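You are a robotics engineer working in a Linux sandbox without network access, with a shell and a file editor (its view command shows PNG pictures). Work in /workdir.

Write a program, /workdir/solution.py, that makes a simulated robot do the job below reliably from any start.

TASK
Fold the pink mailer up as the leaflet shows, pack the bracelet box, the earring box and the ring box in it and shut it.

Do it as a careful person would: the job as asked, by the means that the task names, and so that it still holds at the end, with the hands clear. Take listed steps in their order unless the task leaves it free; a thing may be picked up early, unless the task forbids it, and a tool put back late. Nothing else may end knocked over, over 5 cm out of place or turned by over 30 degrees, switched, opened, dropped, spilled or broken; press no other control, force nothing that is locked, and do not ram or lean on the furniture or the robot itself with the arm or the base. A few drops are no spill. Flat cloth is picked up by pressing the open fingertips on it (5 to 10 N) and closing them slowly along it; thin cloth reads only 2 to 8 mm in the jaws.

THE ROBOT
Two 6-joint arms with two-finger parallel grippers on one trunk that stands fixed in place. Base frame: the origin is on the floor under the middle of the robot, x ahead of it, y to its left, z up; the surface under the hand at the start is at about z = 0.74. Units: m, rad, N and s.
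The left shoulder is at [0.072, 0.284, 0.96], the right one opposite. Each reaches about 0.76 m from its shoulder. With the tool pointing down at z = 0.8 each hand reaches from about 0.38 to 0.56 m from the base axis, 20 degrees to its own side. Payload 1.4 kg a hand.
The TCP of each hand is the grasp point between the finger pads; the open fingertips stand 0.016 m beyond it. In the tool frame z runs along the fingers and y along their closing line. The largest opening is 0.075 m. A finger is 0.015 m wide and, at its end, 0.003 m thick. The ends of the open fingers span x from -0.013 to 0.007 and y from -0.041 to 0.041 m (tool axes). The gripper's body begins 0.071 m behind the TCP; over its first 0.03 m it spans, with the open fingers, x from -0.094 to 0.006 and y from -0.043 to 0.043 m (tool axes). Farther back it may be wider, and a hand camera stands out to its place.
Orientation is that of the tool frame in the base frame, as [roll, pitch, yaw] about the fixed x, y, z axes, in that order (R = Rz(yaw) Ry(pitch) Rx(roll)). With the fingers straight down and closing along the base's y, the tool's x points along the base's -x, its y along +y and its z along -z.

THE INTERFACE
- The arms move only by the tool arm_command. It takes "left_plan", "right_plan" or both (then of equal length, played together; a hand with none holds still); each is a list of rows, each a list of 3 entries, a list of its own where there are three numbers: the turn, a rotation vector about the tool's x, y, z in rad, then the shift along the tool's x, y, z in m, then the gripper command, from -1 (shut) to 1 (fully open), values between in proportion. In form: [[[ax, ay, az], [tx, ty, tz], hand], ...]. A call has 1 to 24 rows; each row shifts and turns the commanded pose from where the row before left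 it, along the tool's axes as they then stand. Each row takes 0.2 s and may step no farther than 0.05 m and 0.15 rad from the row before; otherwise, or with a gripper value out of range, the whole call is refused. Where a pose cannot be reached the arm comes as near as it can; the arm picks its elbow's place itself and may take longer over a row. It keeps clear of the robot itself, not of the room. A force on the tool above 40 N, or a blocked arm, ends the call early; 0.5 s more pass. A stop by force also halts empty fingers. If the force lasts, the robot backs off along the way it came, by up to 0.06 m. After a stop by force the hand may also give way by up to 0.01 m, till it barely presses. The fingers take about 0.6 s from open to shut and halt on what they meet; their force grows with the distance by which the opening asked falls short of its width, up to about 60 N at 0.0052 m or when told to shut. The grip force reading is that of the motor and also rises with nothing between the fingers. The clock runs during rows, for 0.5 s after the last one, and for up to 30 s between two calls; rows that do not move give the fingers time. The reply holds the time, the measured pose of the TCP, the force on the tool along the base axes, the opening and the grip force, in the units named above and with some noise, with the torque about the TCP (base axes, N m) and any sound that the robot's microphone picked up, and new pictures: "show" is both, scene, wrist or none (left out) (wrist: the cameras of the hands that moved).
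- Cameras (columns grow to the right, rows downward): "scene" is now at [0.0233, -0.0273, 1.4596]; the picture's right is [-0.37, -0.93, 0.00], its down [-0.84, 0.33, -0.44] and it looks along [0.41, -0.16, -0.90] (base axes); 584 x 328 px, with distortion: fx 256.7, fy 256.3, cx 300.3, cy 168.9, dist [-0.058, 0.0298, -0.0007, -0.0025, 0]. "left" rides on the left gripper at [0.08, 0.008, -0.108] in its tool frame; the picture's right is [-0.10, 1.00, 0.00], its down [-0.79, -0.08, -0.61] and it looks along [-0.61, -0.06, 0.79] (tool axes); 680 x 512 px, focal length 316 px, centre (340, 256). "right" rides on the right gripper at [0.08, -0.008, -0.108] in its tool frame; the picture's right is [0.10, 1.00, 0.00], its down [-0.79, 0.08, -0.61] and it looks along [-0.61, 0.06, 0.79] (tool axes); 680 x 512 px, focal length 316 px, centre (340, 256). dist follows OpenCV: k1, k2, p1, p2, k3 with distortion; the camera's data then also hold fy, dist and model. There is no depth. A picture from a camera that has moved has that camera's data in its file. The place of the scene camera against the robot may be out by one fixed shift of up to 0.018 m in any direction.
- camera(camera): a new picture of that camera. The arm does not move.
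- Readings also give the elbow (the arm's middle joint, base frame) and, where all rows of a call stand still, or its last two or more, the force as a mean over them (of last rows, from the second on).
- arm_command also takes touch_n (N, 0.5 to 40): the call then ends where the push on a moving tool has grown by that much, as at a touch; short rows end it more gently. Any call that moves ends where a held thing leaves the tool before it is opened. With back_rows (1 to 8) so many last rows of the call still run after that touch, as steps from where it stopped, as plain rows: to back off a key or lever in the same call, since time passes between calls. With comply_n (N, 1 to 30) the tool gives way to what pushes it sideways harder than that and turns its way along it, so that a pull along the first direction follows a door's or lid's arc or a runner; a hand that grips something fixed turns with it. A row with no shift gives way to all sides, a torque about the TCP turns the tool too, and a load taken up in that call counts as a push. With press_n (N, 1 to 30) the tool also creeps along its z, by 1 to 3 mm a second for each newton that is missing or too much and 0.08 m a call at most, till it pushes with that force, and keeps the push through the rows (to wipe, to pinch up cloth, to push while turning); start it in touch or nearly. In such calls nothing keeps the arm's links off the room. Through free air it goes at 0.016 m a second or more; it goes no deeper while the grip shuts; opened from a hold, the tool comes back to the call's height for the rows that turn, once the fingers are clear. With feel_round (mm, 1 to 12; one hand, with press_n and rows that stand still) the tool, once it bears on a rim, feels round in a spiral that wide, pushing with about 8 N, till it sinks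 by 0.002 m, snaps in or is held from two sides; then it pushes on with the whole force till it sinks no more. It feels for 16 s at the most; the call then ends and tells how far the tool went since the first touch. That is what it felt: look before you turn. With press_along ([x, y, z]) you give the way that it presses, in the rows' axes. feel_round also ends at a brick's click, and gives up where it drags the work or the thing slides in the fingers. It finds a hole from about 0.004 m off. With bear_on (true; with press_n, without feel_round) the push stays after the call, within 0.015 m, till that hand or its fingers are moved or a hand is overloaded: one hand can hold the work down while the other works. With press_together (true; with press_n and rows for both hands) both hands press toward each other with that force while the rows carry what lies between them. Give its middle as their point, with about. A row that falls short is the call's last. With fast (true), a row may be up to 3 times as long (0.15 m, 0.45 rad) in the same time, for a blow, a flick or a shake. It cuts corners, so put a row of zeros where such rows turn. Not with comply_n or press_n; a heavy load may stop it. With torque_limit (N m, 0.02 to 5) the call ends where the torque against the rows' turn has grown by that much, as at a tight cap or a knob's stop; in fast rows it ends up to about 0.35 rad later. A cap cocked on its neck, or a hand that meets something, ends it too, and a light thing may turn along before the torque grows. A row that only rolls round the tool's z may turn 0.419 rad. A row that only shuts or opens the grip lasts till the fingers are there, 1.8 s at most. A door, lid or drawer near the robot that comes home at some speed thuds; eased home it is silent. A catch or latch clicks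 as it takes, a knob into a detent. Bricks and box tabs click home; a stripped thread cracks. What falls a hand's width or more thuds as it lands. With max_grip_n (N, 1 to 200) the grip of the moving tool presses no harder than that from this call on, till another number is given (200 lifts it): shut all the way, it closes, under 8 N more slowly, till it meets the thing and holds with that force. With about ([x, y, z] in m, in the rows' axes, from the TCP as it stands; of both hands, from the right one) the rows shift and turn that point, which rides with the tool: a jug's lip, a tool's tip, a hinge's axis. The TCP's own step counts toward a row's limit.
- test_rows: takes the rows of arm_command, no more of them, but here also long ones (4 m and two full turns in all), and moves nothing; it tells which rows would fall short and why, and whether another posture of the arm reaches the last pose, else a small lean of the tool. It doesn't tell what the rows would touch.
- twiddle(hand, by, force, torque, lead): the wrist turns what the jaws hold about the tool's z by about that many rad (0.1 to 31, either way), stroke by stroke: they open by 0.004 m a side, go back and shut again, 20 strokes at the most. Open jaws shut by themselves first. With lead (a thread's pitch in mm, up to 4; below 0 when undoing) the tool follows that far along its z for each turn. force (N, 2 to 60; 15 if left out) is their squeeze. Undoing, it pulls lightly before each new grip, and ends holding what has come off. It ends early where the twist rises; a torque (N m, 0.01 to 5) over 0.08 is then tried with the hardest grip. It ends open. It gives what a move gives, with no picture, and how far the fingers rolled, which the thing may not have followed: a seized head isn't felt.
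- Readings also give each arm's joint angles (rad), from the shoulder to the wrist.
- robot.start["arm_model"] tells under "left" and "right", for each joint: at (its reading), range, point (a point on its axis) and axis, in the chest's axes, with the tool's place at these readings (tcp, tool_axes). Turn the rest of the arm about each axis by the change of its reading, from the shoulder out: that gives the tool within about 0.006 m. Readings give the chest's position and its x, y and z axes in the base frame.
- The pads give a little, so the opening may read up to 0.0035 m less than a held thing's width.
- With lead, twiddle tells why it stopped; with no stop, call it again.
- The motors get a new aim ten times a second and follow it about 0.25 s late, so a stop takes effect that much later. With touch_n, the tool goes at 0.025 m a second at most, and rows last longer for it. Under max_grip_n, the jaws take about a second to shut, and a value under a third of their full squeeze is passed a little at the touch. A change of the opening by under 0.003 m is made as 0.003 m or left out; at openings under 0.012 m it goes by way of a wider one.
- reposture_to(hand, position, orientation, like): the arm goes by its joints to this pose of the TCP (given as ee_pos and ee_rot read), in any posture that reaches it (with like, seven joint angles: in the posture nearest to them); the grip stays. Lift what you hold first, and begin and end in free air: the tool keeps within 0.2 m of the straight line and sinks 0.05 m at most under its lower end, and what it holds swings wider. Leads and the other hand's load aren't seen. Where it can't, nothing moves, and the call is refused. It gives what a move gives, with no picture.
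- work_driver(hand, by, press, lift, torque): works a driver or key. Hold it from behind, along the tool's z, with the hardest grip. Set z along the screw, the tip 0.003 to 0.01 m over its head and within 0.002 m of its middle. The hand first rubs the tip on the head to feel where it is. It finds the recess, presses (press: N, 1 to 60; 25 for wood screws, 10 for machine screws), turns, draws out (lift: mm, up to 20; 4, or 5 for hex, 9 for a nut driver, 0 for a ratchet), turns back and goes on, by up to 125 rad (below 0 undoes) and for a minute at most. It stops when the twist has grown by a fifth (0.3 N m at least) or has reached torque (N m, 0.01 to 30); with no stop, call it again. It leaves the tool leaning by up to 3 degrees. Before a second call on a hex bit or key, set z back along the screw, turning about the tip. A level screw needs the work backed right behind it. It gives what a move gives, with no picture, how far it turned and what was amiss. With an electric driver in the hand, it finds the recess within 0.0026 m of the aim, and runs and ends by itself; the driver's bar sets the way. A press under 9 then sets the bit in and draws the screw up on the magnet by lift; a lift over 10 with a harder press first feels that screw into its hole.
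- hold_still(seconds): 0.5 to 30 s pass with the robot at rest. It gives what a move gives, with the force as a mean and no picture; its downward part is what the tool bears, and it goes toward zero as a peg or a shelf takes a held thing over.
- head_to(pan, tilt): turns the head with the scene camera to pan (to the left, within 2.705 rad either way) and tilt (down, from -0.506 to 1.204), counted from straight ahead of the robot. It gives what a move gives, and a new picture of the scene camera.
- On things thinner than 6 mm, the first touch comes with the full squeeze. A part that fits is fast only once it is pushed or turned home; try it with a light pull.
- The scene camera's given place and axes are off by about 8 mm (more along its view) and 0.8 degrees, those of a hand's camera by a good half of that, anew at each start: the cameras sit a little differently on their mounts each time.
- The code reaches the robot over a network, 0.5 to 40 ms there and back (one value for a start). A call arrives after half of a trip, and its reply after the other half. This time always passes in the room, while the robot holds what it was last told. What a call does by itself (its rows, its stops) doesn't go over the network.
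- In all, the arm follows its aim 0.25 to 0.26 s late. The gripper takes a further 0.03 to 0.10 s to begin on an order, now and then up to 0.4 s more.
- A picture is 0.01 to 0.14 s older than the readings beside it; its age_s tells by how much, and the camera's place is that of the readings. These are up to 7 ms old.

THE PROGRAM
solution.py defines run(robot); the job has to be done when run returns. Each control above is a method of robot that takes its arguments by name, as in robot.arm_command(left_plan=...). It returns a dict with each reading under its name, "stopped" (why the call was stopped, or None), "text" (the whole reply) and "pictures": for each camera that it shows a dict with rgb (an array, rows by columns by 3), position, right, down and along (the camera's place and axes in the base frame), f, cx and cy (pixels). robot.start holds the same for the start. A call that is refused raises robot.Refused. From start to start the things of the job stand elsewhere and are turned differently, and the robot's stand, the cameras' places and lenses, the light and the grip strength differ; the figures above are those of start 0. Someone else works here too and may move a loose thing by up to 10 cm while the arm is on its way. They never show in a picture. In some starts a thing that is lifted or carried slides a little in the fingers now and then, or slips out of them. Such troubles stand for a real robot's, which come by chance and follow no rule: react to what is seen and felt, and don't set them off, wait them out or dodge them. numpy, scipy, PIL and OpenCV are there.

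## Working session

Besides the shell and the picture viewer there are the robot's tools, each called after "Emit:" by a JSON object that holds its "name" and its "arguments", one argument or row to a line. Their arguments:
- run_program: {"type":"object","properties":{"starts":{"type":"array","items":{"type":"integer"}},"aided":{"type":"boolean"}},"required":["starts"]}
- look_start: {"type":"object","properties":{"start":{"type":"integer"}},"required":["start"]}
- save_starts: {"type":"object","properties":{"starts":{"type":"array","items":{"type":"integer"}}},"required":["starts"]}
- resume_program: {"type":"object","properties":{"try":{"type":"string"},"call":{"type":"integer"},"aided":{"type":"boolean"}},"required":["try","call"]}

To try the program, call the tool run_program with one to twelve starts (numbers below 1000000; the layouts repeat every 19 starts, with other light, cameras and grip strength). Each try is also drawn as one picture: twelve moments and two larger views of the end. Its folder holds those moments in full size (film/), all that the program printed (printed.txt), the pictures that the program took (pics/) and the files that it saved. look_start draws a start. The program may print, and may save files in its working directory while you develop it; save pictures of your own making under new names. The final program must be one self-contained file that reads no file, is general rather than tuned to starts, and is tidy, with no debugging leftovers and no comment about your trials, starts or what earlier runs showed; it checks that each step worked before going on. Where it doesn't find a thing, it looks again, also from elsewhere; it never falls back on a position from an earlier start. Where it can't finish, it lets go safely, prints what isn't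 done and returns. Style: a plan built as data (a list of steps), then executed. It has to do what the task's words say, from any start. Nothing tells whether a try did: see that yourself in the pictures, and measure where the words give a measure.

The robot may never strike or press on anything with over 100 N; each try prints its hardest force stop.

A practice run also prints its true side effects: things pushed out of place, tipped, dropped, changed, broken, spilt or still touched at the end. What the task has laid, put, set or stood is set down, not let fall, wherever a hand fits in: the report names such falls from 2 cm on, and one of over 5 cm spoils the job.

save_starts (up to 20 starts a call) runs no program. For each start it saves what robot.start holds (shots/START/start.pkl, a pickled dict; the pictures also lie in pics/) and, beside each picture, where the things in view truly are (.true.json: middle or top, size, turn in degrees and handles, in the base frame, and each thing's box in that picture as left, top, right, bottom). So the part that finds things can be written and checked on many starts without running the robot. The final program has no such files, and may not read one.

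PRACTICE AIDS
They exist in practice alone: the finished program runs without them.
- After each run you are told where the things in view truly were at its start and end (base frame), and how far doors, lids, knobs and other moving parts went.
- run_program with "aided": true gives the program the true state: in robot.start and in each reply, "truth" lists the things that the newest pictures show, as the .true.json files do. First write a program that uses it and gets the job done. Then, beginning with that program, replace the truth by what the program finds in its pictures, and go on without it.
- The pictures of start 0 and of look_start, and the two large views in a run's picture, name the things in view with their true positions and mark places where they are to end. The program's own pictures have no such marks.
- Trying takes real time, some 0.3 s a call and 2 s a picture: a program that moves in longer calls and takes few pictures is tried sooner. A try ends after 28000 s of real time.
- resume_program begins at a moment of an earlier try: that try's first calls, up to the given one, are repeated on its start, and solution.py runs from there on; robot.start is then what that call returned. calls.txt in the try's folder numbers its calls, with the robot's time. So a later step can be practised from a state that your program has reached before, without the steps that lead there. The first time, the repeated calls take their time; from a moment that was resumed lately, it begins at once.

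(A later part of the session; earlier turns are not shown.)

```bash
cd /workdir; cat dev/devlib.py
```

```text
# ================= development harness
import re, pickle, base64, sys, time
np.set_printoptions(precision=1,suppress=True,linewidth=200)
LOG=[]
STD=('time_s','_ee_','_wrist_force','_torque','_width','_grip_force','_joint angles','_elbow','chest','head pan','joints allow','still pressing','stops so far','mean force')
def extra(o): return ' | '.join(l[:130] for l in o['text'].split('\n') if not any(s in l.split(':')[0] for s in STD))
SHORT={'left':'L','right':'R','front':'f','back':'b','ear':'e','wall':'','outer':'o','inner':'i','top':'t','lid':'lid','wing':'w','tuck':'tuck','flap':''}
def angles(o):
    T=o.get('truth',[])
    return ' '.join(sorted('%s=%.0f'%(''.join(SHORT[w] for w in t['name'].split()[2:]).replace('lidw','w'),t['now']) for t in T if 'now' in t and abs(t['now'])>1.5))+''.join(' M%.0f,%.0f,%.0f %.0f t%.0f'%(*(1e3*np.array(t['centre'])),t['yaw']+90,t['tilt']) for t in T if t['name']=='pink mailer')
KP={'left inner wall':(0,191.1),'right inner wall':(0,-191.1),'left wall top':(0,157.8),'right wall top':(0,-157.8),'left front ear':(-85.6,114.9),'right front ear':(-85.6,-114.9),'left back ear':(85.6,114.9),'right back ear':(85.6,-114.9),'front wall':(-86.5,0),'back wall':(87.3,0),'left outer wall':(0,124),'right outer wall':(0,-124)}
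def true_mailer(o):
    d={t['name']:t for t in o['truth']}
    if 'pink mailer' not in d: return None
    m=d['pink mailer'];A=[0];B=[complex(*m['centre'][:2])*1e3]
    for k,v in {'left outer wall':93.3j,'right outer wall':-93.3j,'front wall':-56.6,'back wall':56.6}.items():
        if 'pink mailer '+k in d: A.append(v);B.append(complex(*d['pink mailer '+k]['pivot'][:2])*1e3)
    a=np.array(A,complex);b=np.array(B);r=((b-b.mean())*(a-a.mean()).conj()).sum()+2e4*np.exp(1j*np.radians(m['yaw']+90));r/=abs(r);c=b.mean()-r*a.mean()
    return on_table(c.real,c.imag,np.degrees(np.angle(r)))
def attitude(rot):
    axis=np.cross(-UP,rot[:,2]);lean=unit(axis)*np.degrees(np.arctan2(np.linalg.norm(axis),-rot[2,2]));x=exp_rot(-lean)@rot[:,0]
    return vec(*lean[:2],np.degrees(np.arctan2(-x[1],-x[0])))
def from_attitude(a): return exp_rot(vec(*a[:2],0))@rz(a[2])@DOWN
class Rig:
    def __init__(s,robot):
        s.robot=robot; s.mailer=on_table(0,0,0); s.quiet=False; s.tips={}; s.aims={}; s.angle={}
        s.L,s.R=s.arms=[Arm(k,robot.start) for k in('left','right')] if STATE is None else pickle.loads(base64.b64decode(STATE))[0]
        s.local=robot.start.get('local')
        if s.local: s.mailer=true_mailer(robot.start)
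        if STATE is not None:
            s.mailer=pickle.loads(base64.b64decode(STATE))[1]
            for a in s.arms: a.take(robot.start)
    def call(s,name,after=None,**kw):
        o=getattr(s.robot,name)(**kw)
        if 'left_ee_pos' in o:
            for a in s.arms: a.take(o)
        if after: after(o)
        s.angle.update({t['name'][12:]:t['now'] for t in o.get('truth',[]) if 'now' in t and o.get('pictures')})
        d={k:v for k,v in o.items() if k not in('pictures','arm_model')}
        d['cams']={c:{a:b for a,b in p.items() if a!='rgb'} for c,p in o.get('pictures',{}).items()}
        LOG.append(d); s.save(); return o
    def save(s):
        if s.local: return
        LOG[-1]['state']=[{k:(dict(at=v.at,rot=v.rot) if isinstance(v,Pose) else v) for k,v in a.__dict__.items()} for a in s.arms],dict(at=s.mailer.at,rot=s.mailer.rot)
        pickle.dump(LOG,open('log.pkl','wb'))
    def poses(s,ways,step,twist):
        """way: list of (point in mailer frame, rot in mailer frame, tool point, opening, force)"""
        out={a:[] for a in ways};Q={a:a.joints for a in ways};OP={a:a.opening for a in ways}
        for a in ways: s.aims.setdefault(a,(a.corrected(a.told,a.joints),np.zeros(3)))
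        for j in range(max(map(len,ways.values()))):
            seg={};n=1
            for arm,way in ways.items():
                w=way[j] if j<len(way) else None
                if w is None: continue
                cur,f0=s.aims[arm];p,rot,tp,o2=w[:4]; f=s.mailer.rot@np.array(w[4],float) if len(w)>4 else np.zeros(3); tp=np.array(tp,float); OP[arm]=OP[arm] if o2 is None else o2
                rot=cur.rot if rot is None else s.mailer.rot@rot
                p0=cur@tp; p=p0 if p is None else s.mailer@p; a=attitude(rot)-attitude(cur.rot);seg[arm]=cur,f0,f,tp,p0,p,a
                n=int(max(n,np.ceil((np.linalg.norm(p-p0)+np.radians(np.linalg.norm(a))*np.linalg.norm(tp))/step-1e-3),np.ceil((np.linalg.norm(a))/twist-1e-3),np.ceil(np.linalg.norm(f-f0)/6)))
            for arm in ways:
                if arm not in seg: out[arm]+=[(out[arm][-1][0] if out[arm] else arm.told,OP[arm])]*n;continue
                cur,f0,f,tp,p0,p,a=seg[arm]
                for i in range(1,n+1):
                    R=from_attitude(attitude(cur.rot)+a*i/n); g=Pose(p0+(p-p0)*i/n-R@tp,R)
                    q,e=arm.solve(g,Q[arm]);Q[arm]=q
                    if e>1: print('   IK miss',arm.side,round(e),q,j);assert e<25
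                    _,P,A=arm.chain(q);dq=np.degrees(np.cross(A,(g@tp-P)/1e3)@(f0+(f-f0)*i/n)/KJ)
                    out[arm].append((arm.chain(q+dq)[0],OP[arm]))
                s.aims[arm]=g,f; s.tips[arm]=(tp,s.mailer.inverse()@p)
        return out
    def move(s,ways,step=30,twist=7,show=None,tag='',**kw):
        P=s.poses(ways,step,twist);aims={a:s.aims[a] for a in ways};n=len(next(iter(P.values())))
        nxt=0
        while nxt<n:
            i=nxt;nxt=i+24;args=dict(kw)
            for a in P:
                rows=[]
                for pose,op in P[a][i:i+24]:
                    d=a.told.inverse()@pose; rows.append([np.radians(log_rot(d.rot)).tolist(),(d.at/1e3).tolist(),float(op/37.5-1)]); a.told,a.opening=pose,op
                args[a.side+'_plan']=rows
                if 'press_n' in kw: args['press_along']=(a.told.rot.T@kw.get('press_along',-UP)).tolist()
            if show and i+24>=n: args['show']=show
            def after(o):
                for a in s.arms:
                    if o['stopped']: a.told=a.read; s.aims.pop(a,None); a.stale=True; s.stops=getattr(s,'stops',0)+1
            o=s.call('arm_command',after,**args); ex=extra(o)
            if not s.quiet and (i+24>=n or o['stopped']) or ex:
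                line='%d %s'%(len(LOG)+BASE,tag)
                for a in P:
                    tp,goal=s.tips.get(a,(vec(0,0,16),0)); at=s.mailer.inverse()@(a.pose@tp)
                    I=lambda v:','.join('%d'%round(x) for x in v);line+=' %s(%s) e(%s) F(%s) w%.0f'%(a.side[0],I(at),I(at-goal),I(s.mailer.rot.T@a.force),a.width)
                print(line,angles(o) if 'show' in args or s.local else '',ex,s.local.contacts() if s.local else '')
            if o['stopped'] and 'held thing left' in ex and not kw.get('carrying'):
                nxt=min(n-1,i+int(re.search(r'in row (\d+)',ex).group(1))-1);s.aims.update(aims);s.stops_=getattr(s,'stops_',0)+1
                if s.stops_<40: continue
            if o['stopped'] or 'out of reach' in ex:
                if 'out of reach' in ex and not s.local: raise Trouble('short')
                break
        return o
    def resync(s,*arms):
        for a in arms:
            a.told=a.read;a.stale=False;s.aims.pop(a,None);t=time.time()
            o=s.call('reposture_to',hand=a.side,position=(a.told.at/1e3).tolist(),orientation=Rotation.from_matrix(a.told.rot).as_euler('xyz').tolist(),like=np.insert(np.radians(a.joints),2,0).tolist())
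    def go(s,arm,*way,**kw): return s.move({arm:way},**kw)
    def track(s):
        o=s.robot.reply() if s.local else s.look()
        if true_mailer(o): s.mailer=true_mailer(o)
        s.angle.update({t['name'][12:]:t['now'] for t in o['truth'] if 'now' in t})
    def look(s,cam='scene',track=True):
        o=s.call('camera',camera=cam); print(len(LOG)+BASE,'look',angles(o))
        if track and 'dry' not in o and true_mailer(o): s.mailer=true_mailer(o); s.save()
        return o
    def calibrate(s):
        s.mailer=true_mailer(s.robot.start); s.quiet=True
        blank=s.mailer; c=blank@(40,0,0); s.mailer=on_table(min(c[0],380),c[1]/3,0)
        park=lambda a:((-120,a.sign*380,240),DOWN,TIP,75)
        s.move({a:[park(a)] for a in s.arms})
        for a in s.arms:
            g=a.sign;sights=[]
            for p,tilt,lean,roll in [((0,60,150),0,0,0),((20,120,110),40,-10,0),((-40,60,130),10,-25,-70),((-10,30,130),0,0,-30),((-20,60,120),25,-5,70),((-30,80,100),30,-30,10)]:
                o=s.go(a,(vec(*p)*(1,g,1),ry(lean)@rx(-g*tilt)@rz(g*roll)@DOWN,TIP,75),None,show='wrist')
                if 'dry' in o: continue
                v=View(o['pictures'][a.side]); f=camera_from_blank(v,blank.inverse()@a.camera(a.pose))
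                if f is None: print('no fit');continue
                sights.append((v,a.read,a.joints,a.width,*f,find_fingertips(v,v.project(fingertips(a.width),a.mount))))
                r=a.calibrate(sights,blank)
            print(a.side,'cal',len(sights) and round(r,2),a.errors)
            s.go(a,park(a))
        s.mailer=blank; s.quiet=False; s.save()
TIP=vec(0,0,16)
def finger(side,w,x=0): return vec(x,side*w/2,16)
def park(g,*arms): g.move({a:[(g.mailer.inverse()@vec(250,a.sign*380,960),g.mailer.rot.T@DOWN,TIP,75)] for a in arms},step=40)
def bye(g): g.robot.head_to(pan=2.5,tilt=0)
def press(g,spots,N,tag='press'):
    """spots: arm -> (point, rot, tool point, opening); lowers each till it bears N; gives the depths"""
    at=lambda d:{a:[(vec(*w[0])-d[a]*UP,*w[1:]),None,None] for a,w in spots.items()}
    q=g.quiet;g.quiet=True
    g.move(at({a:-6 for a in spots}),step=20);free={a:a.force[2] for a in spots};depth={a:N/3-1 for a in spots}
    for i in range(5):
        g.move(at(depth),step=4);F={a:a.force[2]-free[a] for a in spots}
        off=[a for a in spots if not N-2.5<F[a]<N+4]
        if not off: break
        for a in off: depth[a]+=np.clip((N-F[a])/3,-3,3)
    g.quiet=q;print(len(LOG)+BASE,tag,i,*['%s d%.1f F%.0f z%.1f'%(a.side[0],depth[a],F[a],(g.mailer.inverse()@(a.pose@spots[a][2]))[2]-spots[a][0][2]) for a in spots])
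    return depth
def tip_at(g,a,tp=TIP): return g.mailer.inverse()@(a.pose@tp)
STAGES,TWIST,PN=((14,8),(44,14)),4,17
def pinch(g,arm,c,u,T0,r,phi=42,a=5,grip=8,show=None,N=18,lean=-1.2):
    u=vec(*u,0);c=vec(*c,3)-a*u;B=int(np.sign(T0[:,1]@u));k=np.cross(u,UP)
    T=lambda phi: turn(k,phi)@T0
    w=min(75,r+a+6);A=lambda w: finger(-B,w);up=-T0[:,2];c=c+6*abs(T0[2,0])*UP;c0=c
    def say(tag):
        p,q=tip_at(g,arm,finger(-B,arm.width))-c0,tip_at(g,arm,finger(B,arm.width))-c0
        print('  ',len(LOG)+BASE,tag,'A %.1f z%.1f B %.1f z%.1f w-r %.1f F %.0f %.0f'%(p@u-a,p[2],q@u-a-r,q[2],arm.width-r,g.mailer.rot.T@arm.force@u,arm.force[2]),'tq %.2f'%(g.mailer.rot@k@LOG[-1].get(arm.side+'_torque',vec(0,0,0))),'grip %.0f'%LOG[-1][arm.side+'_grip_force'])
    g.go(arm,(c+40*up,T(lean),A(w),w),tag='above')
    c=c-UP*press(g,{arm:(c,T(lean),A(w),w)},N)[arm];say('press')
    if show: g.go(arm,None,show=show)
    g.go(arm,(c,None,A(w),0),tag='shut',max_grip_n=grip);g.go(arm,None,None,None);say('shut')
    ok=arm.width>r-1
    if ok:
        c=c+u*(w-r-a)/2;w=r+a
        g.go(arm,(c,T(4),A(w),0),twist=.45,tag='ease',max_grip_n=grip);say('ease')
        for f,F in STAGES:
            g.go(arm,(c-f/20*UP,T(f),A(w),0),twist=TWIST,tag='roll',show=show,max_grip_n=F);say('roll %d %s'%(f,angles(LOG[-1]).split('M')[0] if show else ''))
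            if arm.width<r-6: phi=f;break
    else: phi=0
    global PINCHED;PINCHED=phi>20
    g.go(arm,(c,None,A(w),75),None,None,(c+12*UP,None,A(w),75),(c+35*up,T(phi/3),A(w),75),(c+60*up,T(0),A(w),75),tag='off',max_grip_n=200)
def grasp_side(g,P,show=None):
    s=P.sign;n=P.side;i0=g.angle.get(n+' inner wall',16);R=aim(s,180,90,50);low=min(finger(1,30),finger(-1,30),key=lambda f:(R@f)[2])
    p=vec(0,arc((0,s*161),(0,s),57.8,i0)[1],7);at=unfold({n+' outer wall':2,n+' wall top':6,n+' inner wall':32})[n+' inner wall']@(0,s*200,1.5)
    g.go(P,(p+(0,s*25,50),R,low,30),(p+(0,s*12,0),R,low,30),tag='at')
    g.go(P,(p-(0,s*7,0),R,low,30),(at,R,TIP,30),step=8,tag='in')
    g.go(P,(at,R,TIP,0),None,max_grip_n=40,tag='grip',show=show);g.grasp=P,at,R,p,low
def carry(g,M1,show=None):
    P,at,R,p,low=g.grasp;M0=g.mailer;D=M0.change_to(M1);k=int(np.ceil(np.linalg.norm(D[:3])/15+np.linalg.norm(D[3:])/4))
    g.go(P,*[(q@at,q.rot@R,TIP,0) for q in(M0.inverse()@M0.nudged(D*i/k) for i in range(1,k+1))],tag='carry',show=show);g.mailer=M1
def release_side(g):
    P,at,R,p,low=g.grasp;s=P.sign
    g.go(P,(at,R,TIP,30),(p-(0,s*5,0),R,low,30),(p+(0,s*14,0),R,low,30),(p+(0,s*25,60),R,low,30),max_grip_n=200,step=12,tag='off')

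def face(c,u,roll,r,th,w,down=0,pitch=0,off=0):
    u=vec(*u,0);c=vec(*c,1.5-down);k=np.cross(u,UP);d=turn(k,th)@u
    return (c+r*d+off*np.cross(k,d),turn(k,th-90)@rz(roll)@ry(-pitch)@DOWN,TIP,w)
def now(o,name):
    return next((t['now'] for t in o.get('truth',[]) if t['name']=='pink mailer '+name),None)
KJ=vec(100,250,100,20,17,10)
def load(g,a):
    """force at the tool point from the joints' lag, mailer axes"""
    q=a.joints.copy()
    for _ in range(6):
        b,P,A=a.chain(q);q=q+np.linalg.solve(np.r_[np.radians(np.cross(A,b.at-P)).T,A.T],b.change_to(a.told))
    b,P,A=a.chain(a.joints);J=np.cross(A,(b@g.tips[a][0]-P)/1e3);tau=KJ*np.radians(q-a.joints);W=1/vec(1,2,1.5,.2,.15,.1)
    return g.mailer.rot.T@np.linalg.lstsq(J*W[:,None],tau*W,rcond=None)[0]
def aim(s,cam,az,tilt):
    """hand of side s: camera toward azimuth cam, then leaning by tilt toward azimuth az (90 = outward, 180 = to the robot)"""
    return turn(rz(s*az)@vec(0,1,0),tilt)@rz(s*cam-180)@DOWN
def arc(c,u,r,a,off=0):
    u=vec(*u,0);a=np.radians(a)
    return vec(*c,1.5)+r*(np.cos(a)*u+np.sin(a)*UP)+off*(np.sin(a)*u-np.cos(a)*UP)
def ip(a,*pairs): return float(np.interp(a,pairs[::2],pairs[1::2]))

def nrm(u,a,F,radial=0):
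    """force along the panel's normal at fold angle a, plus some toward the crease"""
    u=vec(*u,0);a=np.radians(a);return F*(np.cos(a)*UP-np.sin(a)*u)-radial*(np.cos(a)*u+np.sin(a)*UP)
def moment(a,length,rest=0):
    peak=max(a,rest/.58+10.5);return .11*length*(10.5+.075*(peak-10.5))*np.clip((a-rest)/(peak-rest),0,1)

def against(name,angles,point,rot,force=(0,0,0),opening=0,finger_side=0):
    """a fingertip against the outer face of a panel, at a point of the flat blank"""
    P=unfold(angles)[name];n=rot.T@P.rot[:,2]
    tip=finger(finger_side,opening+3) if finger_side else TIP
    return (P@(*point,-6*abs(n[0])-(1.5 if finger_side else 3)*abs(n[1])),rot,tip,opening,P.rot@np.array(force,float))
def hold(g,H,x,y,T,N=12,brace=(0,0)):
    up=-T[:,2];p=vec(x,y,3+6*abs(T[2,0])+3*abs(T[2,1]));q=g.quiet;g.quiet=True
    g.go(H,(p+80*up,T,TIP,0),(p+10*up+6*UP,T,TIP,0),(p+4*UP,T,TIP,0),(p+UP,T,TIP,0,(0,0,-5)),None);g.quiet=q
    bear(g,H,N,brace);g.held=(H,p,T)
def bear(g,H,N,brace=(0,0),rows=9):
    _,P,A=H.chain(H.joints);J=np.cross(A,(H.pose@TIP-P)/1e3);f=g.mailer.rot@vec(*brace,-1)
    d=unit(unit(J.T@(J@f/KJ))+FF*unit(f))
    g.go(H,*[None]*rows,press_n=float(N*d@f),press_along=d,bear_on=True,tag='hold')
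FF=1
def unhold(g):
    H,p,T=g.held;g.held=None;q=g.quiet;g.quiet=True;g.go(H,(p+18*UP,T,TIP,0),(p+15*UP-35*T[:,2],T,TIP,0),(p+65*UP-35*T[:,2],T,TIP,0));g.resync(H);g.quiet=q
```

```bash
cd /workdir; cat dev/folds.py
```

```text
SHOW='both'
def sweep(g,P,T,stops,by=10,tag='to',step=10):
    last=stops[0]
    for top in stops[1:]:
        n=max(1,round(abs(top-last)/by));W=[T(a) for a in np.linspace(last,top,n+1)[1:]];ways={P:W}
        g.move(ways,step=step,tag='%s%d'%(tag,top),show=SHOW);last=top

BT=135
def dwell(g,t=9):
    g.call('hold_still',seconds=t)
    if not g.quiet: g.look(track=False)
def under_lid(g,P,deep):
    s=P.sign;S=aim(s,180,90,54)
    g.go(P,((182,s*160,70),S,TIP,0),((182,s*145,5),S,TIP,0),((182,s*112,5),S,TIP,0),tag='under',step=20)
    g.go(P,((181,s*110,22),aim(s,180,90,68),TIP,0),((180,s*100,34),aim(s,180,90,80),TIP,0),((179,s*deep,36),None,TIP,0),step=8,tag='in',show=SHOW)
def front_crease(g,P,H):
    s=P.sign
    hold(g,H,-92,s*-40,aim(-s,90,90,35),15)
    under_lid(g,P,75)
    def A(a):
        U={'front wall':a,'back wall':a/8,'lid':a/30};W=unfold(U)['front wall'].inverse();R=aim(s,180,90,80)
        return (W@against('lid',U,(180,s*ip(a,9,75,30,65)),W.rot.T@R)[0],R,TIP,0)
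    sweep(g,P,A,(9,58),4,'A',15);sweep(g,P,A,(58,9),6,'A',25)
    g.go(P,((180,s*100,22),aim(s,180,90,68),TIP,0),((182,s*150,20),None,TIP,0),tag='out');unhold(g)
def back_fold(g,P,H):
    s=P.sign
    hold(g,H,-12,s*-15,aim(-s,90,132,34),17)
    under_lid(g,P,62)
    def T(a,f=1):
        r=ip(a,20,125,60,75,130,64)
        return against('back wall',{'back wall':a},(56.6+r,s*62),aim(s,180,ip(a,30,90,90,85,130,90),ip(a,30,80,60,72)),(0,0,f*(.6+moment(a,180)/r)))
    sweep(g,P,T,(18,50,90,BT),7,'to');dwell(g);sweep(g,P,lambda a:T(a,0),(BT,70),15,'back',20)
    g.go(P,(T(70)[0]+(10,s*100,0),None,TIP,0),tag='out');unhold(g)
def wing_pinch(g,P):
    pinch(g,P,(184,P.sign*81.7),(0,P.sign),aim(P.sign,180,180,10),51.6,show=SHOW)
def front_fold(g,P,H):
    s=P.sign;Y=s*FY;a0=g.angle.get('front wall',22)
    hold(g,H,FX,-s*HY,aim(-s,*HA),17)
    def T(a,f=1):
        F=f*moment(a,180,a0)/ip(a,60,60,85,48);R=aim(s,PC,ip(a,20,160,90,135),ip(a,20,22,90,40))
        p,_,_,_,n=against('front wall',{'front wall':a},(-56.6-48,Y),R,(0,0,F));k=ip(a,20,1,80,0)
        edge=arc((-56.6,Y),(-1,0),60,a)+(0,0,-min(15,60*np.sin(np.radians(a))-5))
        return (p+k*(edge-p),R,TIP,0,n+(f*ip(a,20,1,40,2.5,100,1.5),0,0))
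    p,S=T(a0)[:2]
    g.go(P,(p+(-12,0,90),S,TIP,0),(p+(-12,0,0),S,TIP,0),tag='at',show=SHOW)
    sweep(g,P,T,(a0-8,45,90,FT),8);dwell(g);sweep(g,P,lambda a:T(a,0),(FT,68),15,'back',20)
    g.go(P,(T(68)[0]+(-15,s*30,60),None,TIP,0),tag='out')
FX,FY,FT,HY,HA,PC=12,32,148,22,(120,100,32),90
def ear_fold(g,P,H,end,top=163):
    s=P.sign;e=1 if end=='back' else -1;wall=end+' wall';ear='%s %s ear'%(P.side,end);w0=g.angle[wall];b0=g.angle.get(ear,0)
    def T(b,f=1):
        r=ip(b,0,42,60,41);F=f*moment(b,55,b0)/r;w=w0+ip(b,0,3,40,14,90,8)*(90-w0)/22
        R=aim(s,ip(b,0,255,60,240),ip(b,0,105,100,120,160,130),40) if e>0 else aim(s,265,ip(b,0,60,80,85),40)
        return against(ear,{wall:w,ear:b},(e*(56.6+ip(b,0,24,60,18,160,12)),s*(89.8+r)),R,(0,0,F))
    p,S=T(b0-25)[:2]
    g.go(P,(p+(0,s*50,50),S,TIP,0),(p+(0,s*25,2),S,TIP,0),(p+(0,0,2),S,TIP,0),tag='at',show=SHOW)
    sweep(g,P,T,(b0-25,45,90,top),12);dwell(g);sweep(g,P,lambda b:T(b,0),(top,75),20,'back',20)
    g.go(P,(T(75)[0]+(0,s*50,70),None,TIP,0),tag='out',show=SHOW)
def side_pinch(g,P):
    s=P.sign;pinch(g,P,(0,s*161),(0,s),aim(s,180,180,0),57.8,show=SHOW)
PT=10
def ear_press(g,H):
    s=H.sign;R=aim(s,264,90,40);b0=g.angle['back wall'];ear=H.side+' back ear'
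    def T(w,lift=0,N=0,pull=0):
        p=unfold({'back wall':w,ear:86})[ear]@(112,s*(89.8+ED),1.5)
        return (vec(p[0],s*(74-N*.4),p[2]+4+lift),R,TIP,0,(-pull,0,-N))
    g.go(H,T(b0,70),T(b0,8),tag='over',show=SHOW)
    g.go(H,T(b0),T(b0,0,10),T(80,0,10,1),T(88,0,10,1),None,step=4,tag='load',show=SHOW)
    g.pressed=T;bear(g,H,10,rows=3)
ED=25
def ear_release(g,H):
    T=g.pressed;g.go(H,T(86,0,2),T(82,5),T(82,20),T(82,80),tag='rel',show=SHOW);g.resync(H)
EW=89
def ready(g,*arms,show=None):
    g.move({a:[((-10,a.sign*200,130),None,TIP,None),((-10,a.sign*215,150),aim(a.sign,180,90,25),TIP,None)] for a in arms},step=40,show=show)
    g.resync(*[a for a in arms if getattr(a,'stale',0)])
def ear_turn(g,P,H,top=145):
    s=P.sign;ear=P.side+' front ear';w0=g.angle['front wall'];R0=np.array([(0,-s,0),(0,0,-s),(1,0,0)],float).T
    def T(b,w,op=0,lift=0,f=0):
        U=unfold({'front wall':w,ear:b})[ear]
        return (U@(-56.6-30-lift,s*(89.8+26),1.5),U.rot@R0,TIP,op)
    hold(g,H,0,-s*132,aim(-s,100,95,20),10)
    g.go(P,T(18,w0+1,44,70),T(18,w0+1,44,0),tag='over',show=SHOW)
    g.go(P,T(18,w0+1,0),None,None,max_grip_n=30,tag='grip',show=SHOW)
    g.go(P,T(60,85),T(100,85),T(top,85),step=10,tag='turn',show=SHOW);dwell(g)
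    g.go(P,T(110,86),T(88,86),step=10,tag='back',show=SHOW)
    g.go(P,T(88,86,24),None,None,T(88,86,24,60),max_grip_n=200,tag='off',show=SHOW)
EN=14


PALM=vec(6,0,-62)
def side_path(g,P):
    s=P.sign;n=P.side;i0=g.angle.get(n+' inner wall',15)
    def T(a):
        """a: direction of the inner wall, 0 flat, 270 home"""
        o=ip(a,i0,0,60,30,105,60,150,88,170,90);t=ip(a,i0,0,60,7,105,12,150,20,170,24);A={n+' outer wall':o,n+' wall top':t,n+' inner wall':a-o-t}
        lean=ip(a,30,54,100,45,150,25,200,18,240,3);R=turn((1,0,0),-s*lean)@ry(-ip(a,30,0,150,25,215,48))@DOWN
        rho=ip(a,30,50,100,44);F=ip(a,i0,0,60,1.5,170,2);X=ip(a,100,-6,200,20)
        at=lambda w:against(n+' inner wall',A,(X,s*(161+rho)),R,(0,0,F),w,-s)
        return at(min(ip(a,70,0,140,75),max(0,(96.3+ip(a,170,16,200,3)-abs(at(0)[0][1]))/np.cos(np.radians(lean))-3) if a>150 else 99))
    return T,i0
def side_raise(g,P,H):
    s=P.sign;T,i0=side_path(g,P);hold(g,H,-5,-s*35,aim(-s,100,95,27),10)
    S=T(i0)[1];p=vec(-6,s*224,5)
    g.go(P,(p+(0,s*10,60),S,TIP,0),(p,S,TIP,0),(p-(0,s*14,0),S,TIP,0,(0,-s,0)),step=15,tag='at',show=SHOW)
    sweep(g,P,T,(i0+5,105,170),8)
def side_close(g,P,release=None):
    s=P.sign;T,_=side_path(g,P);sweep(g,P,T,(174,236),6,step=5)
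    Q=ry(-48)@DOWN;at=lambda z:vec(-38,s*89.5,z)
    g.go(P,(at(71),Q,PALM,None),(at(71),Q,PALM,0),None,None,None,max_grip_n=30,tag='squeeze',show=SHOW)
    if release: release()
    for attempt in range(3):
        g.go(P,(at(71),Q,PALM,15),None,(at(66),Q,PALM,15),None,tag='fork')
        g.go(P,(at(66),Q,PALM,0),None,None,None,None,max_grip_n=9,tag='close',show=SHOW)
        for F in(14,22,28,33,37):
            o=g.go(P,(at(64),Q,PALM,0,(0,0,-F)),None,tag='F%d'%F,show=SHOW)
            if 'click' in o['text'] or o['stopped'] or P.force[2]>31: break
        g.go(P,(at(69),Q,PALM,0))
        if 'click' in o['text']: break
    g.go(P,(at(69),Q,PALM,50),None,None,(at(150),Q,PALM,50),tag='up',max_grip_n=200,show=SHOW)
    if 'click' not in o['text']: raise Trouble('no click')


def in_plane(s,gamma,cam):
    """tool axes in a panel's flat frame: fingers in its plane, gamma from the lid's length toward side s; cam +1 outward, -1 inward"""
    a=np.radians(gamma);z=-vec(np.cos(a),s*np.sin(a),0);x=cam*vec(-np.sin(a),s*np.cos(a),0)
    return np.c_[x,np.cross(z,x),z]
def lid_frame(name,lid,**kw):
    return unfold({'back wall':90,'lid':lid,name:kw.get('a',lid)})[name]
LU=-6
def braced(w,at,force):
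    p,R,tp,op=w[:4];return (at,R,tp+R.T@(at-p),op,force)
def flat_grip(P,lid,a=0,op=0,out=0):
    s=P.sign;U=lid_frame(P.side+' lid wing',lid,a=a);R=in_plane(s,72,1)
    return (U@(vec(117.5+38,s*(81.7-18),1.5)-out*R[:,2]),U.rot@R,TIP,op)
def lid_hold(g,H):
    l0=g.angle.get('lid',-16);a0=g.angle.get(H.side+' lid wing',0)
    g.go(H,flat_grip(H,l0,a0,50,110),flat_grip(H,l0,0,50),flat_grip(H,l0),None,flat_grip(H,LU),tag='hold',max_grip_n=200,show=SHOW)
    g.holding=H,flat_grip(H,LU)
def both(g,P,ways,**kw):
    H,w=g.holding;return g.move({P:ways,H:[x and braced(w,x[0],-np.array(x[4] if len(x)>4 else (0,0,0),float)) for x in ways]},**kw)
def held_error(g,P,w):
    H,h=g.holding;return Pose(h[0]-h[1]@h[2],h[1])@(H.pose.inverse()@(P.pose@w[2]))-w[0]
SG,SL,WI,WT=62,68,30,157
def wing_push(P,lid,a,R,w=0,f=1,off=0,a0=0):
    s=P.sign;W=lid_frame(P.side+' lid wing',lid,a=a);side=int(np.sign(R[2,1]))*bool(w);r=ip(a,0,37,120,34)
    p=W@(117.5+SL,s*(81.7+r),-1-3*np.sin(np.radians(np.clip(a,0,180)))-4*(a<30))
    return (p+off,lid_frame('lid',LU).rot@R,finger(side,w),w,W.rot[:,2]*f*moment(a,100,a0)/r)
def wing_crease(g,P):
    s=P.sign;R=in_plane(s,SG,-1);U=lid_frame('lid',LU);side=-int(np.sign(R[2,1]));a0=g.angle.get(P.side+' lid wing',0)
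    def staple(w,out=0,F=0): return (U@(117.5+SL,s*(81.7-WI+out),-max(0,w-16)/3),U.rot@R,finger(side,w),w,(0,-s*F,0))
    T=lambda a,*k,**kw:wing_push(P,LU,a,R,*k,a0=a0,**kw)
    g.go(P,T(0,0,0,(32,s*90,20)),T(0,0,0,(32,s*5,0)),tag='at',show=SHOW)
    g.go(P,*[T(a,ip(a,20,0,80,56),.8) for a in np.linspace(-10,125,12)],step=10,tag='fold',show=SHOW)
    g.go(P,staple(38,3,4),staple(26,0,4),None,step=4,tag='staple',max_grip_n=200,show=SHOW)
    e=held_error(g,P,staple(26));w=3.4+(WI-s*e[1])*np.tan(np.radians(180-WT));print('   e',e,w)
    g.go(P,staple(w,0,3),None,tag='staple',show=SHOW);dwell(g)
    g.go(P,staple(34,0,2),staple(44,30),staple(44,85),tag='off',show=SHOW)
TB,TG,TS,WB=108,32,116,110
def jaws(P,lid,b,psi,depth,F=0):
    """fingertips on the lid and on the tuck flap, the hand pitched like a lid at psi"""
    tan=lambda a:np.tan(np.radians(a));A=depth*tan(lid-psi)+1.7;B=depth*tan(psi+180-lid-b)+1.7;Q=lid_frame('lid',psi).rot
    p=lid_frame('lid',lid)@(227.4,P.sign*-2,1.5)+Q@(6*np.sin(np.radians(TG))-depth,0,(B-A)/2)
    return (p,Q@in_plane(P.sign,TG,1),TIP,A+B,Q@(-F,0,0))
def tuck_push(P,b,w=0,f=.9,off=0,b0=0):
    s=P.sign;U=lid_frame('lid',LU);lean=ip(b,0,12,100,0);R=ry(-lean)@U.rot@in_plane(s,ip(b,0,45,100,TG),1);side=int(np.sign((U.rot.T@R)[2,1]));W=lid_frame('tuck flap',LU,a=b)
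    r=ip(b,0,41,120,38);p=W@(227.4+r,s*ip(b,0,5,100,-2),-1-3*np.sin(np.radians(np.clip(b,0,180)))-3*(b<30))
    return (p+off,R,finger(side,w),w,W.rot[:,2]*f*moment(b,154,b0)/r)
def tuck_crease(g,P):
    s=P.sign;T=lambda *k,**kw:tuck_push(P,*k,**kw)
    g.go(P,((40,s*190,190),aim(s,180,90,40),TIP,0),T(0,0,0,(35,s*130,30)),T(0,0,0,(35,s*20,0)),tag='at',show=SHOW)
    g.go(P,*[T(b,ip(b,20,0,80,58)) for b in np.linspace(-12,TB,11)],None,step=10,tag='fold',show=SHOW)
    g.go(P,T(80,58,0),T(50,58,0),T(50,58,0,(0,s*20,35)),T(50,58,0,(0,s*150,35)),tag='back',show=SHOW)
def wing_grip(P,a,op=0,out=0):
    s=P.sign;U=lid_frame(P.side+' lid wing',LU,a=a);R=in_plane(s,78,1)
    return (U@(vec(117.5+45,s*(81.7+24),1.5)-out*R[:,2]),U.rot@R,TIP,op)
def wing_turn(g,P):
    g.go(P,flat_grip(P,LU,0,20),wing_grip(P,0,20),wing_grip(P,0),None,tag='regrip',max_grip_n=40,show=SHOW)
    g.go(P,*[wing_grip(P,b) for b in np.linspace(25,WB,8)],tag='turn',show=SHOW);dwell(g)
    g.go(P,wing_grip(P,90),wing_grip(P,63),tag='back',show=SHOW)
def tuck_take(g,P,H):
    s=P.sign;b0=g.angle.get('tuck flap',60);T=lambda b,f=.5,off=0:tuck_push(P,b,62,f,off,b0)
    g.go(P,((60,s*190,170),aim(s,180,90,40),TIP,0),T(b0-10,0,(0,s*140,35)),T(b0-10,0,(0,s*10,25)),T(b0-10,0),tag='at',show=SHOW)
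    g.go(P,*[T(b) for b in np.linspace(b0,105,5)],jaws(P,LU,TS,LU,17,2),step=8,tag='take',show=SHOW)
    g.go(H,wing_grip(H,63,24),wing_grip(H,63,24,60),max_grip_n=200,tag='let',show=SHOW)
def backstop(g,P):
    s=P.sign;R=aim(s,180,90,60);at=lambda x,y,z=35:((x,s*y,z),R,TIP,0)
    g.go(P,at(40,170,90),at(85,130),at(80,55),at(66.5,55),step=20,tag='stop',show=SHOW)
    return lambda:g.go(P,at(80,55),at(85,150,60),tag='unstop')
WP,LE,LT=98,36,72
def lid_close(g,P,H):
    """P holds the last wing in while the hand on the tuck flap lowers the lid"""
    s=P.sign;R=in_plane(s,60,1);T=lambda a,w=0,f=.5,*k,lid=LU,**kw:wing_push(P,lid,a,R,w,f,*k,a0=62,**kw)
    g.go(P,((-10,s*175,140),aim(s,180,120,65),TIP,0),T(62,0,0,(5,s*50,0)),T(62,0,0,(5,s*15,0)),tag='at',show=SHOW)
    g.go(P,*[T(a) for a in np.linspace(62,WP,5)],step=10,tag='fold',show=SHOW)
    ls=np.linspace(LU,LE,8)[1:];J=lambda l:jaws(H,l,TS,ip(l,LU,LU,12,LU,LE,LE-28,LT,LT-32),ip(l,LU,17,LE,22),2)
    g.move({P:[T(WP,lid=l) for l in ls],H:[J(l) for l in ls]},step=10,tag='enter',show=SHOW)
    g.go(P,T(WP,0,0,(0,s*20,0),lid=LE),T(WP,0,0,(0,s*50,20),lid=LE),tag='leave',show=SHOW)
    off=backstop(g,P)
    g.go(H,J(45),J(55),step=6,tag='down',show=SHOW)
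    g.go(H,J(63),J(LT),step=6,tag='tuck',show=SHOW)
    def D(lid,psi,F=3,up=0):
        Q=in_plane(H.sign,TG,1);p=lid_frame('lid',lid)@(227.4-24,H.sign*-2,-3)
        return (p+(0,0,up),lid_frame('lid',psi).rot@Q,finger(-int(np.sign(Q[2,1])),46),46,(0,0,-F))
    g.go(H,D(LT,20),D(80,10),D(86,6),D(91,6,5),None,step=6,tag='shut',show=SHOW)
    g.go(H,D(92,6,12),None,step=6,tag='press',show=SHOW);dwell(g);off()
    g.go(H,D(90,6,0,5),D(90,6,0,70),step=15,tag='up',show=SHOW)
def drag(g,P,M1):
    s=P.sign;Q=aim(s,180,180,28);at=vec(-12,s*90,38);up=-Q[:,2]
    g.go(P,(at+70*up,Q,TIP,40),(at,Q,TIP,40),(at,Q,TIP,0),None,max_grip_n=25,tag='grip');g.grasp=P,at,Q,0,0;carry(g,M1)
    g.go(P,(at,Q,TIP,40),(at+70*up,Q,TIP,40),max_grip_n=200,tag='off')
```

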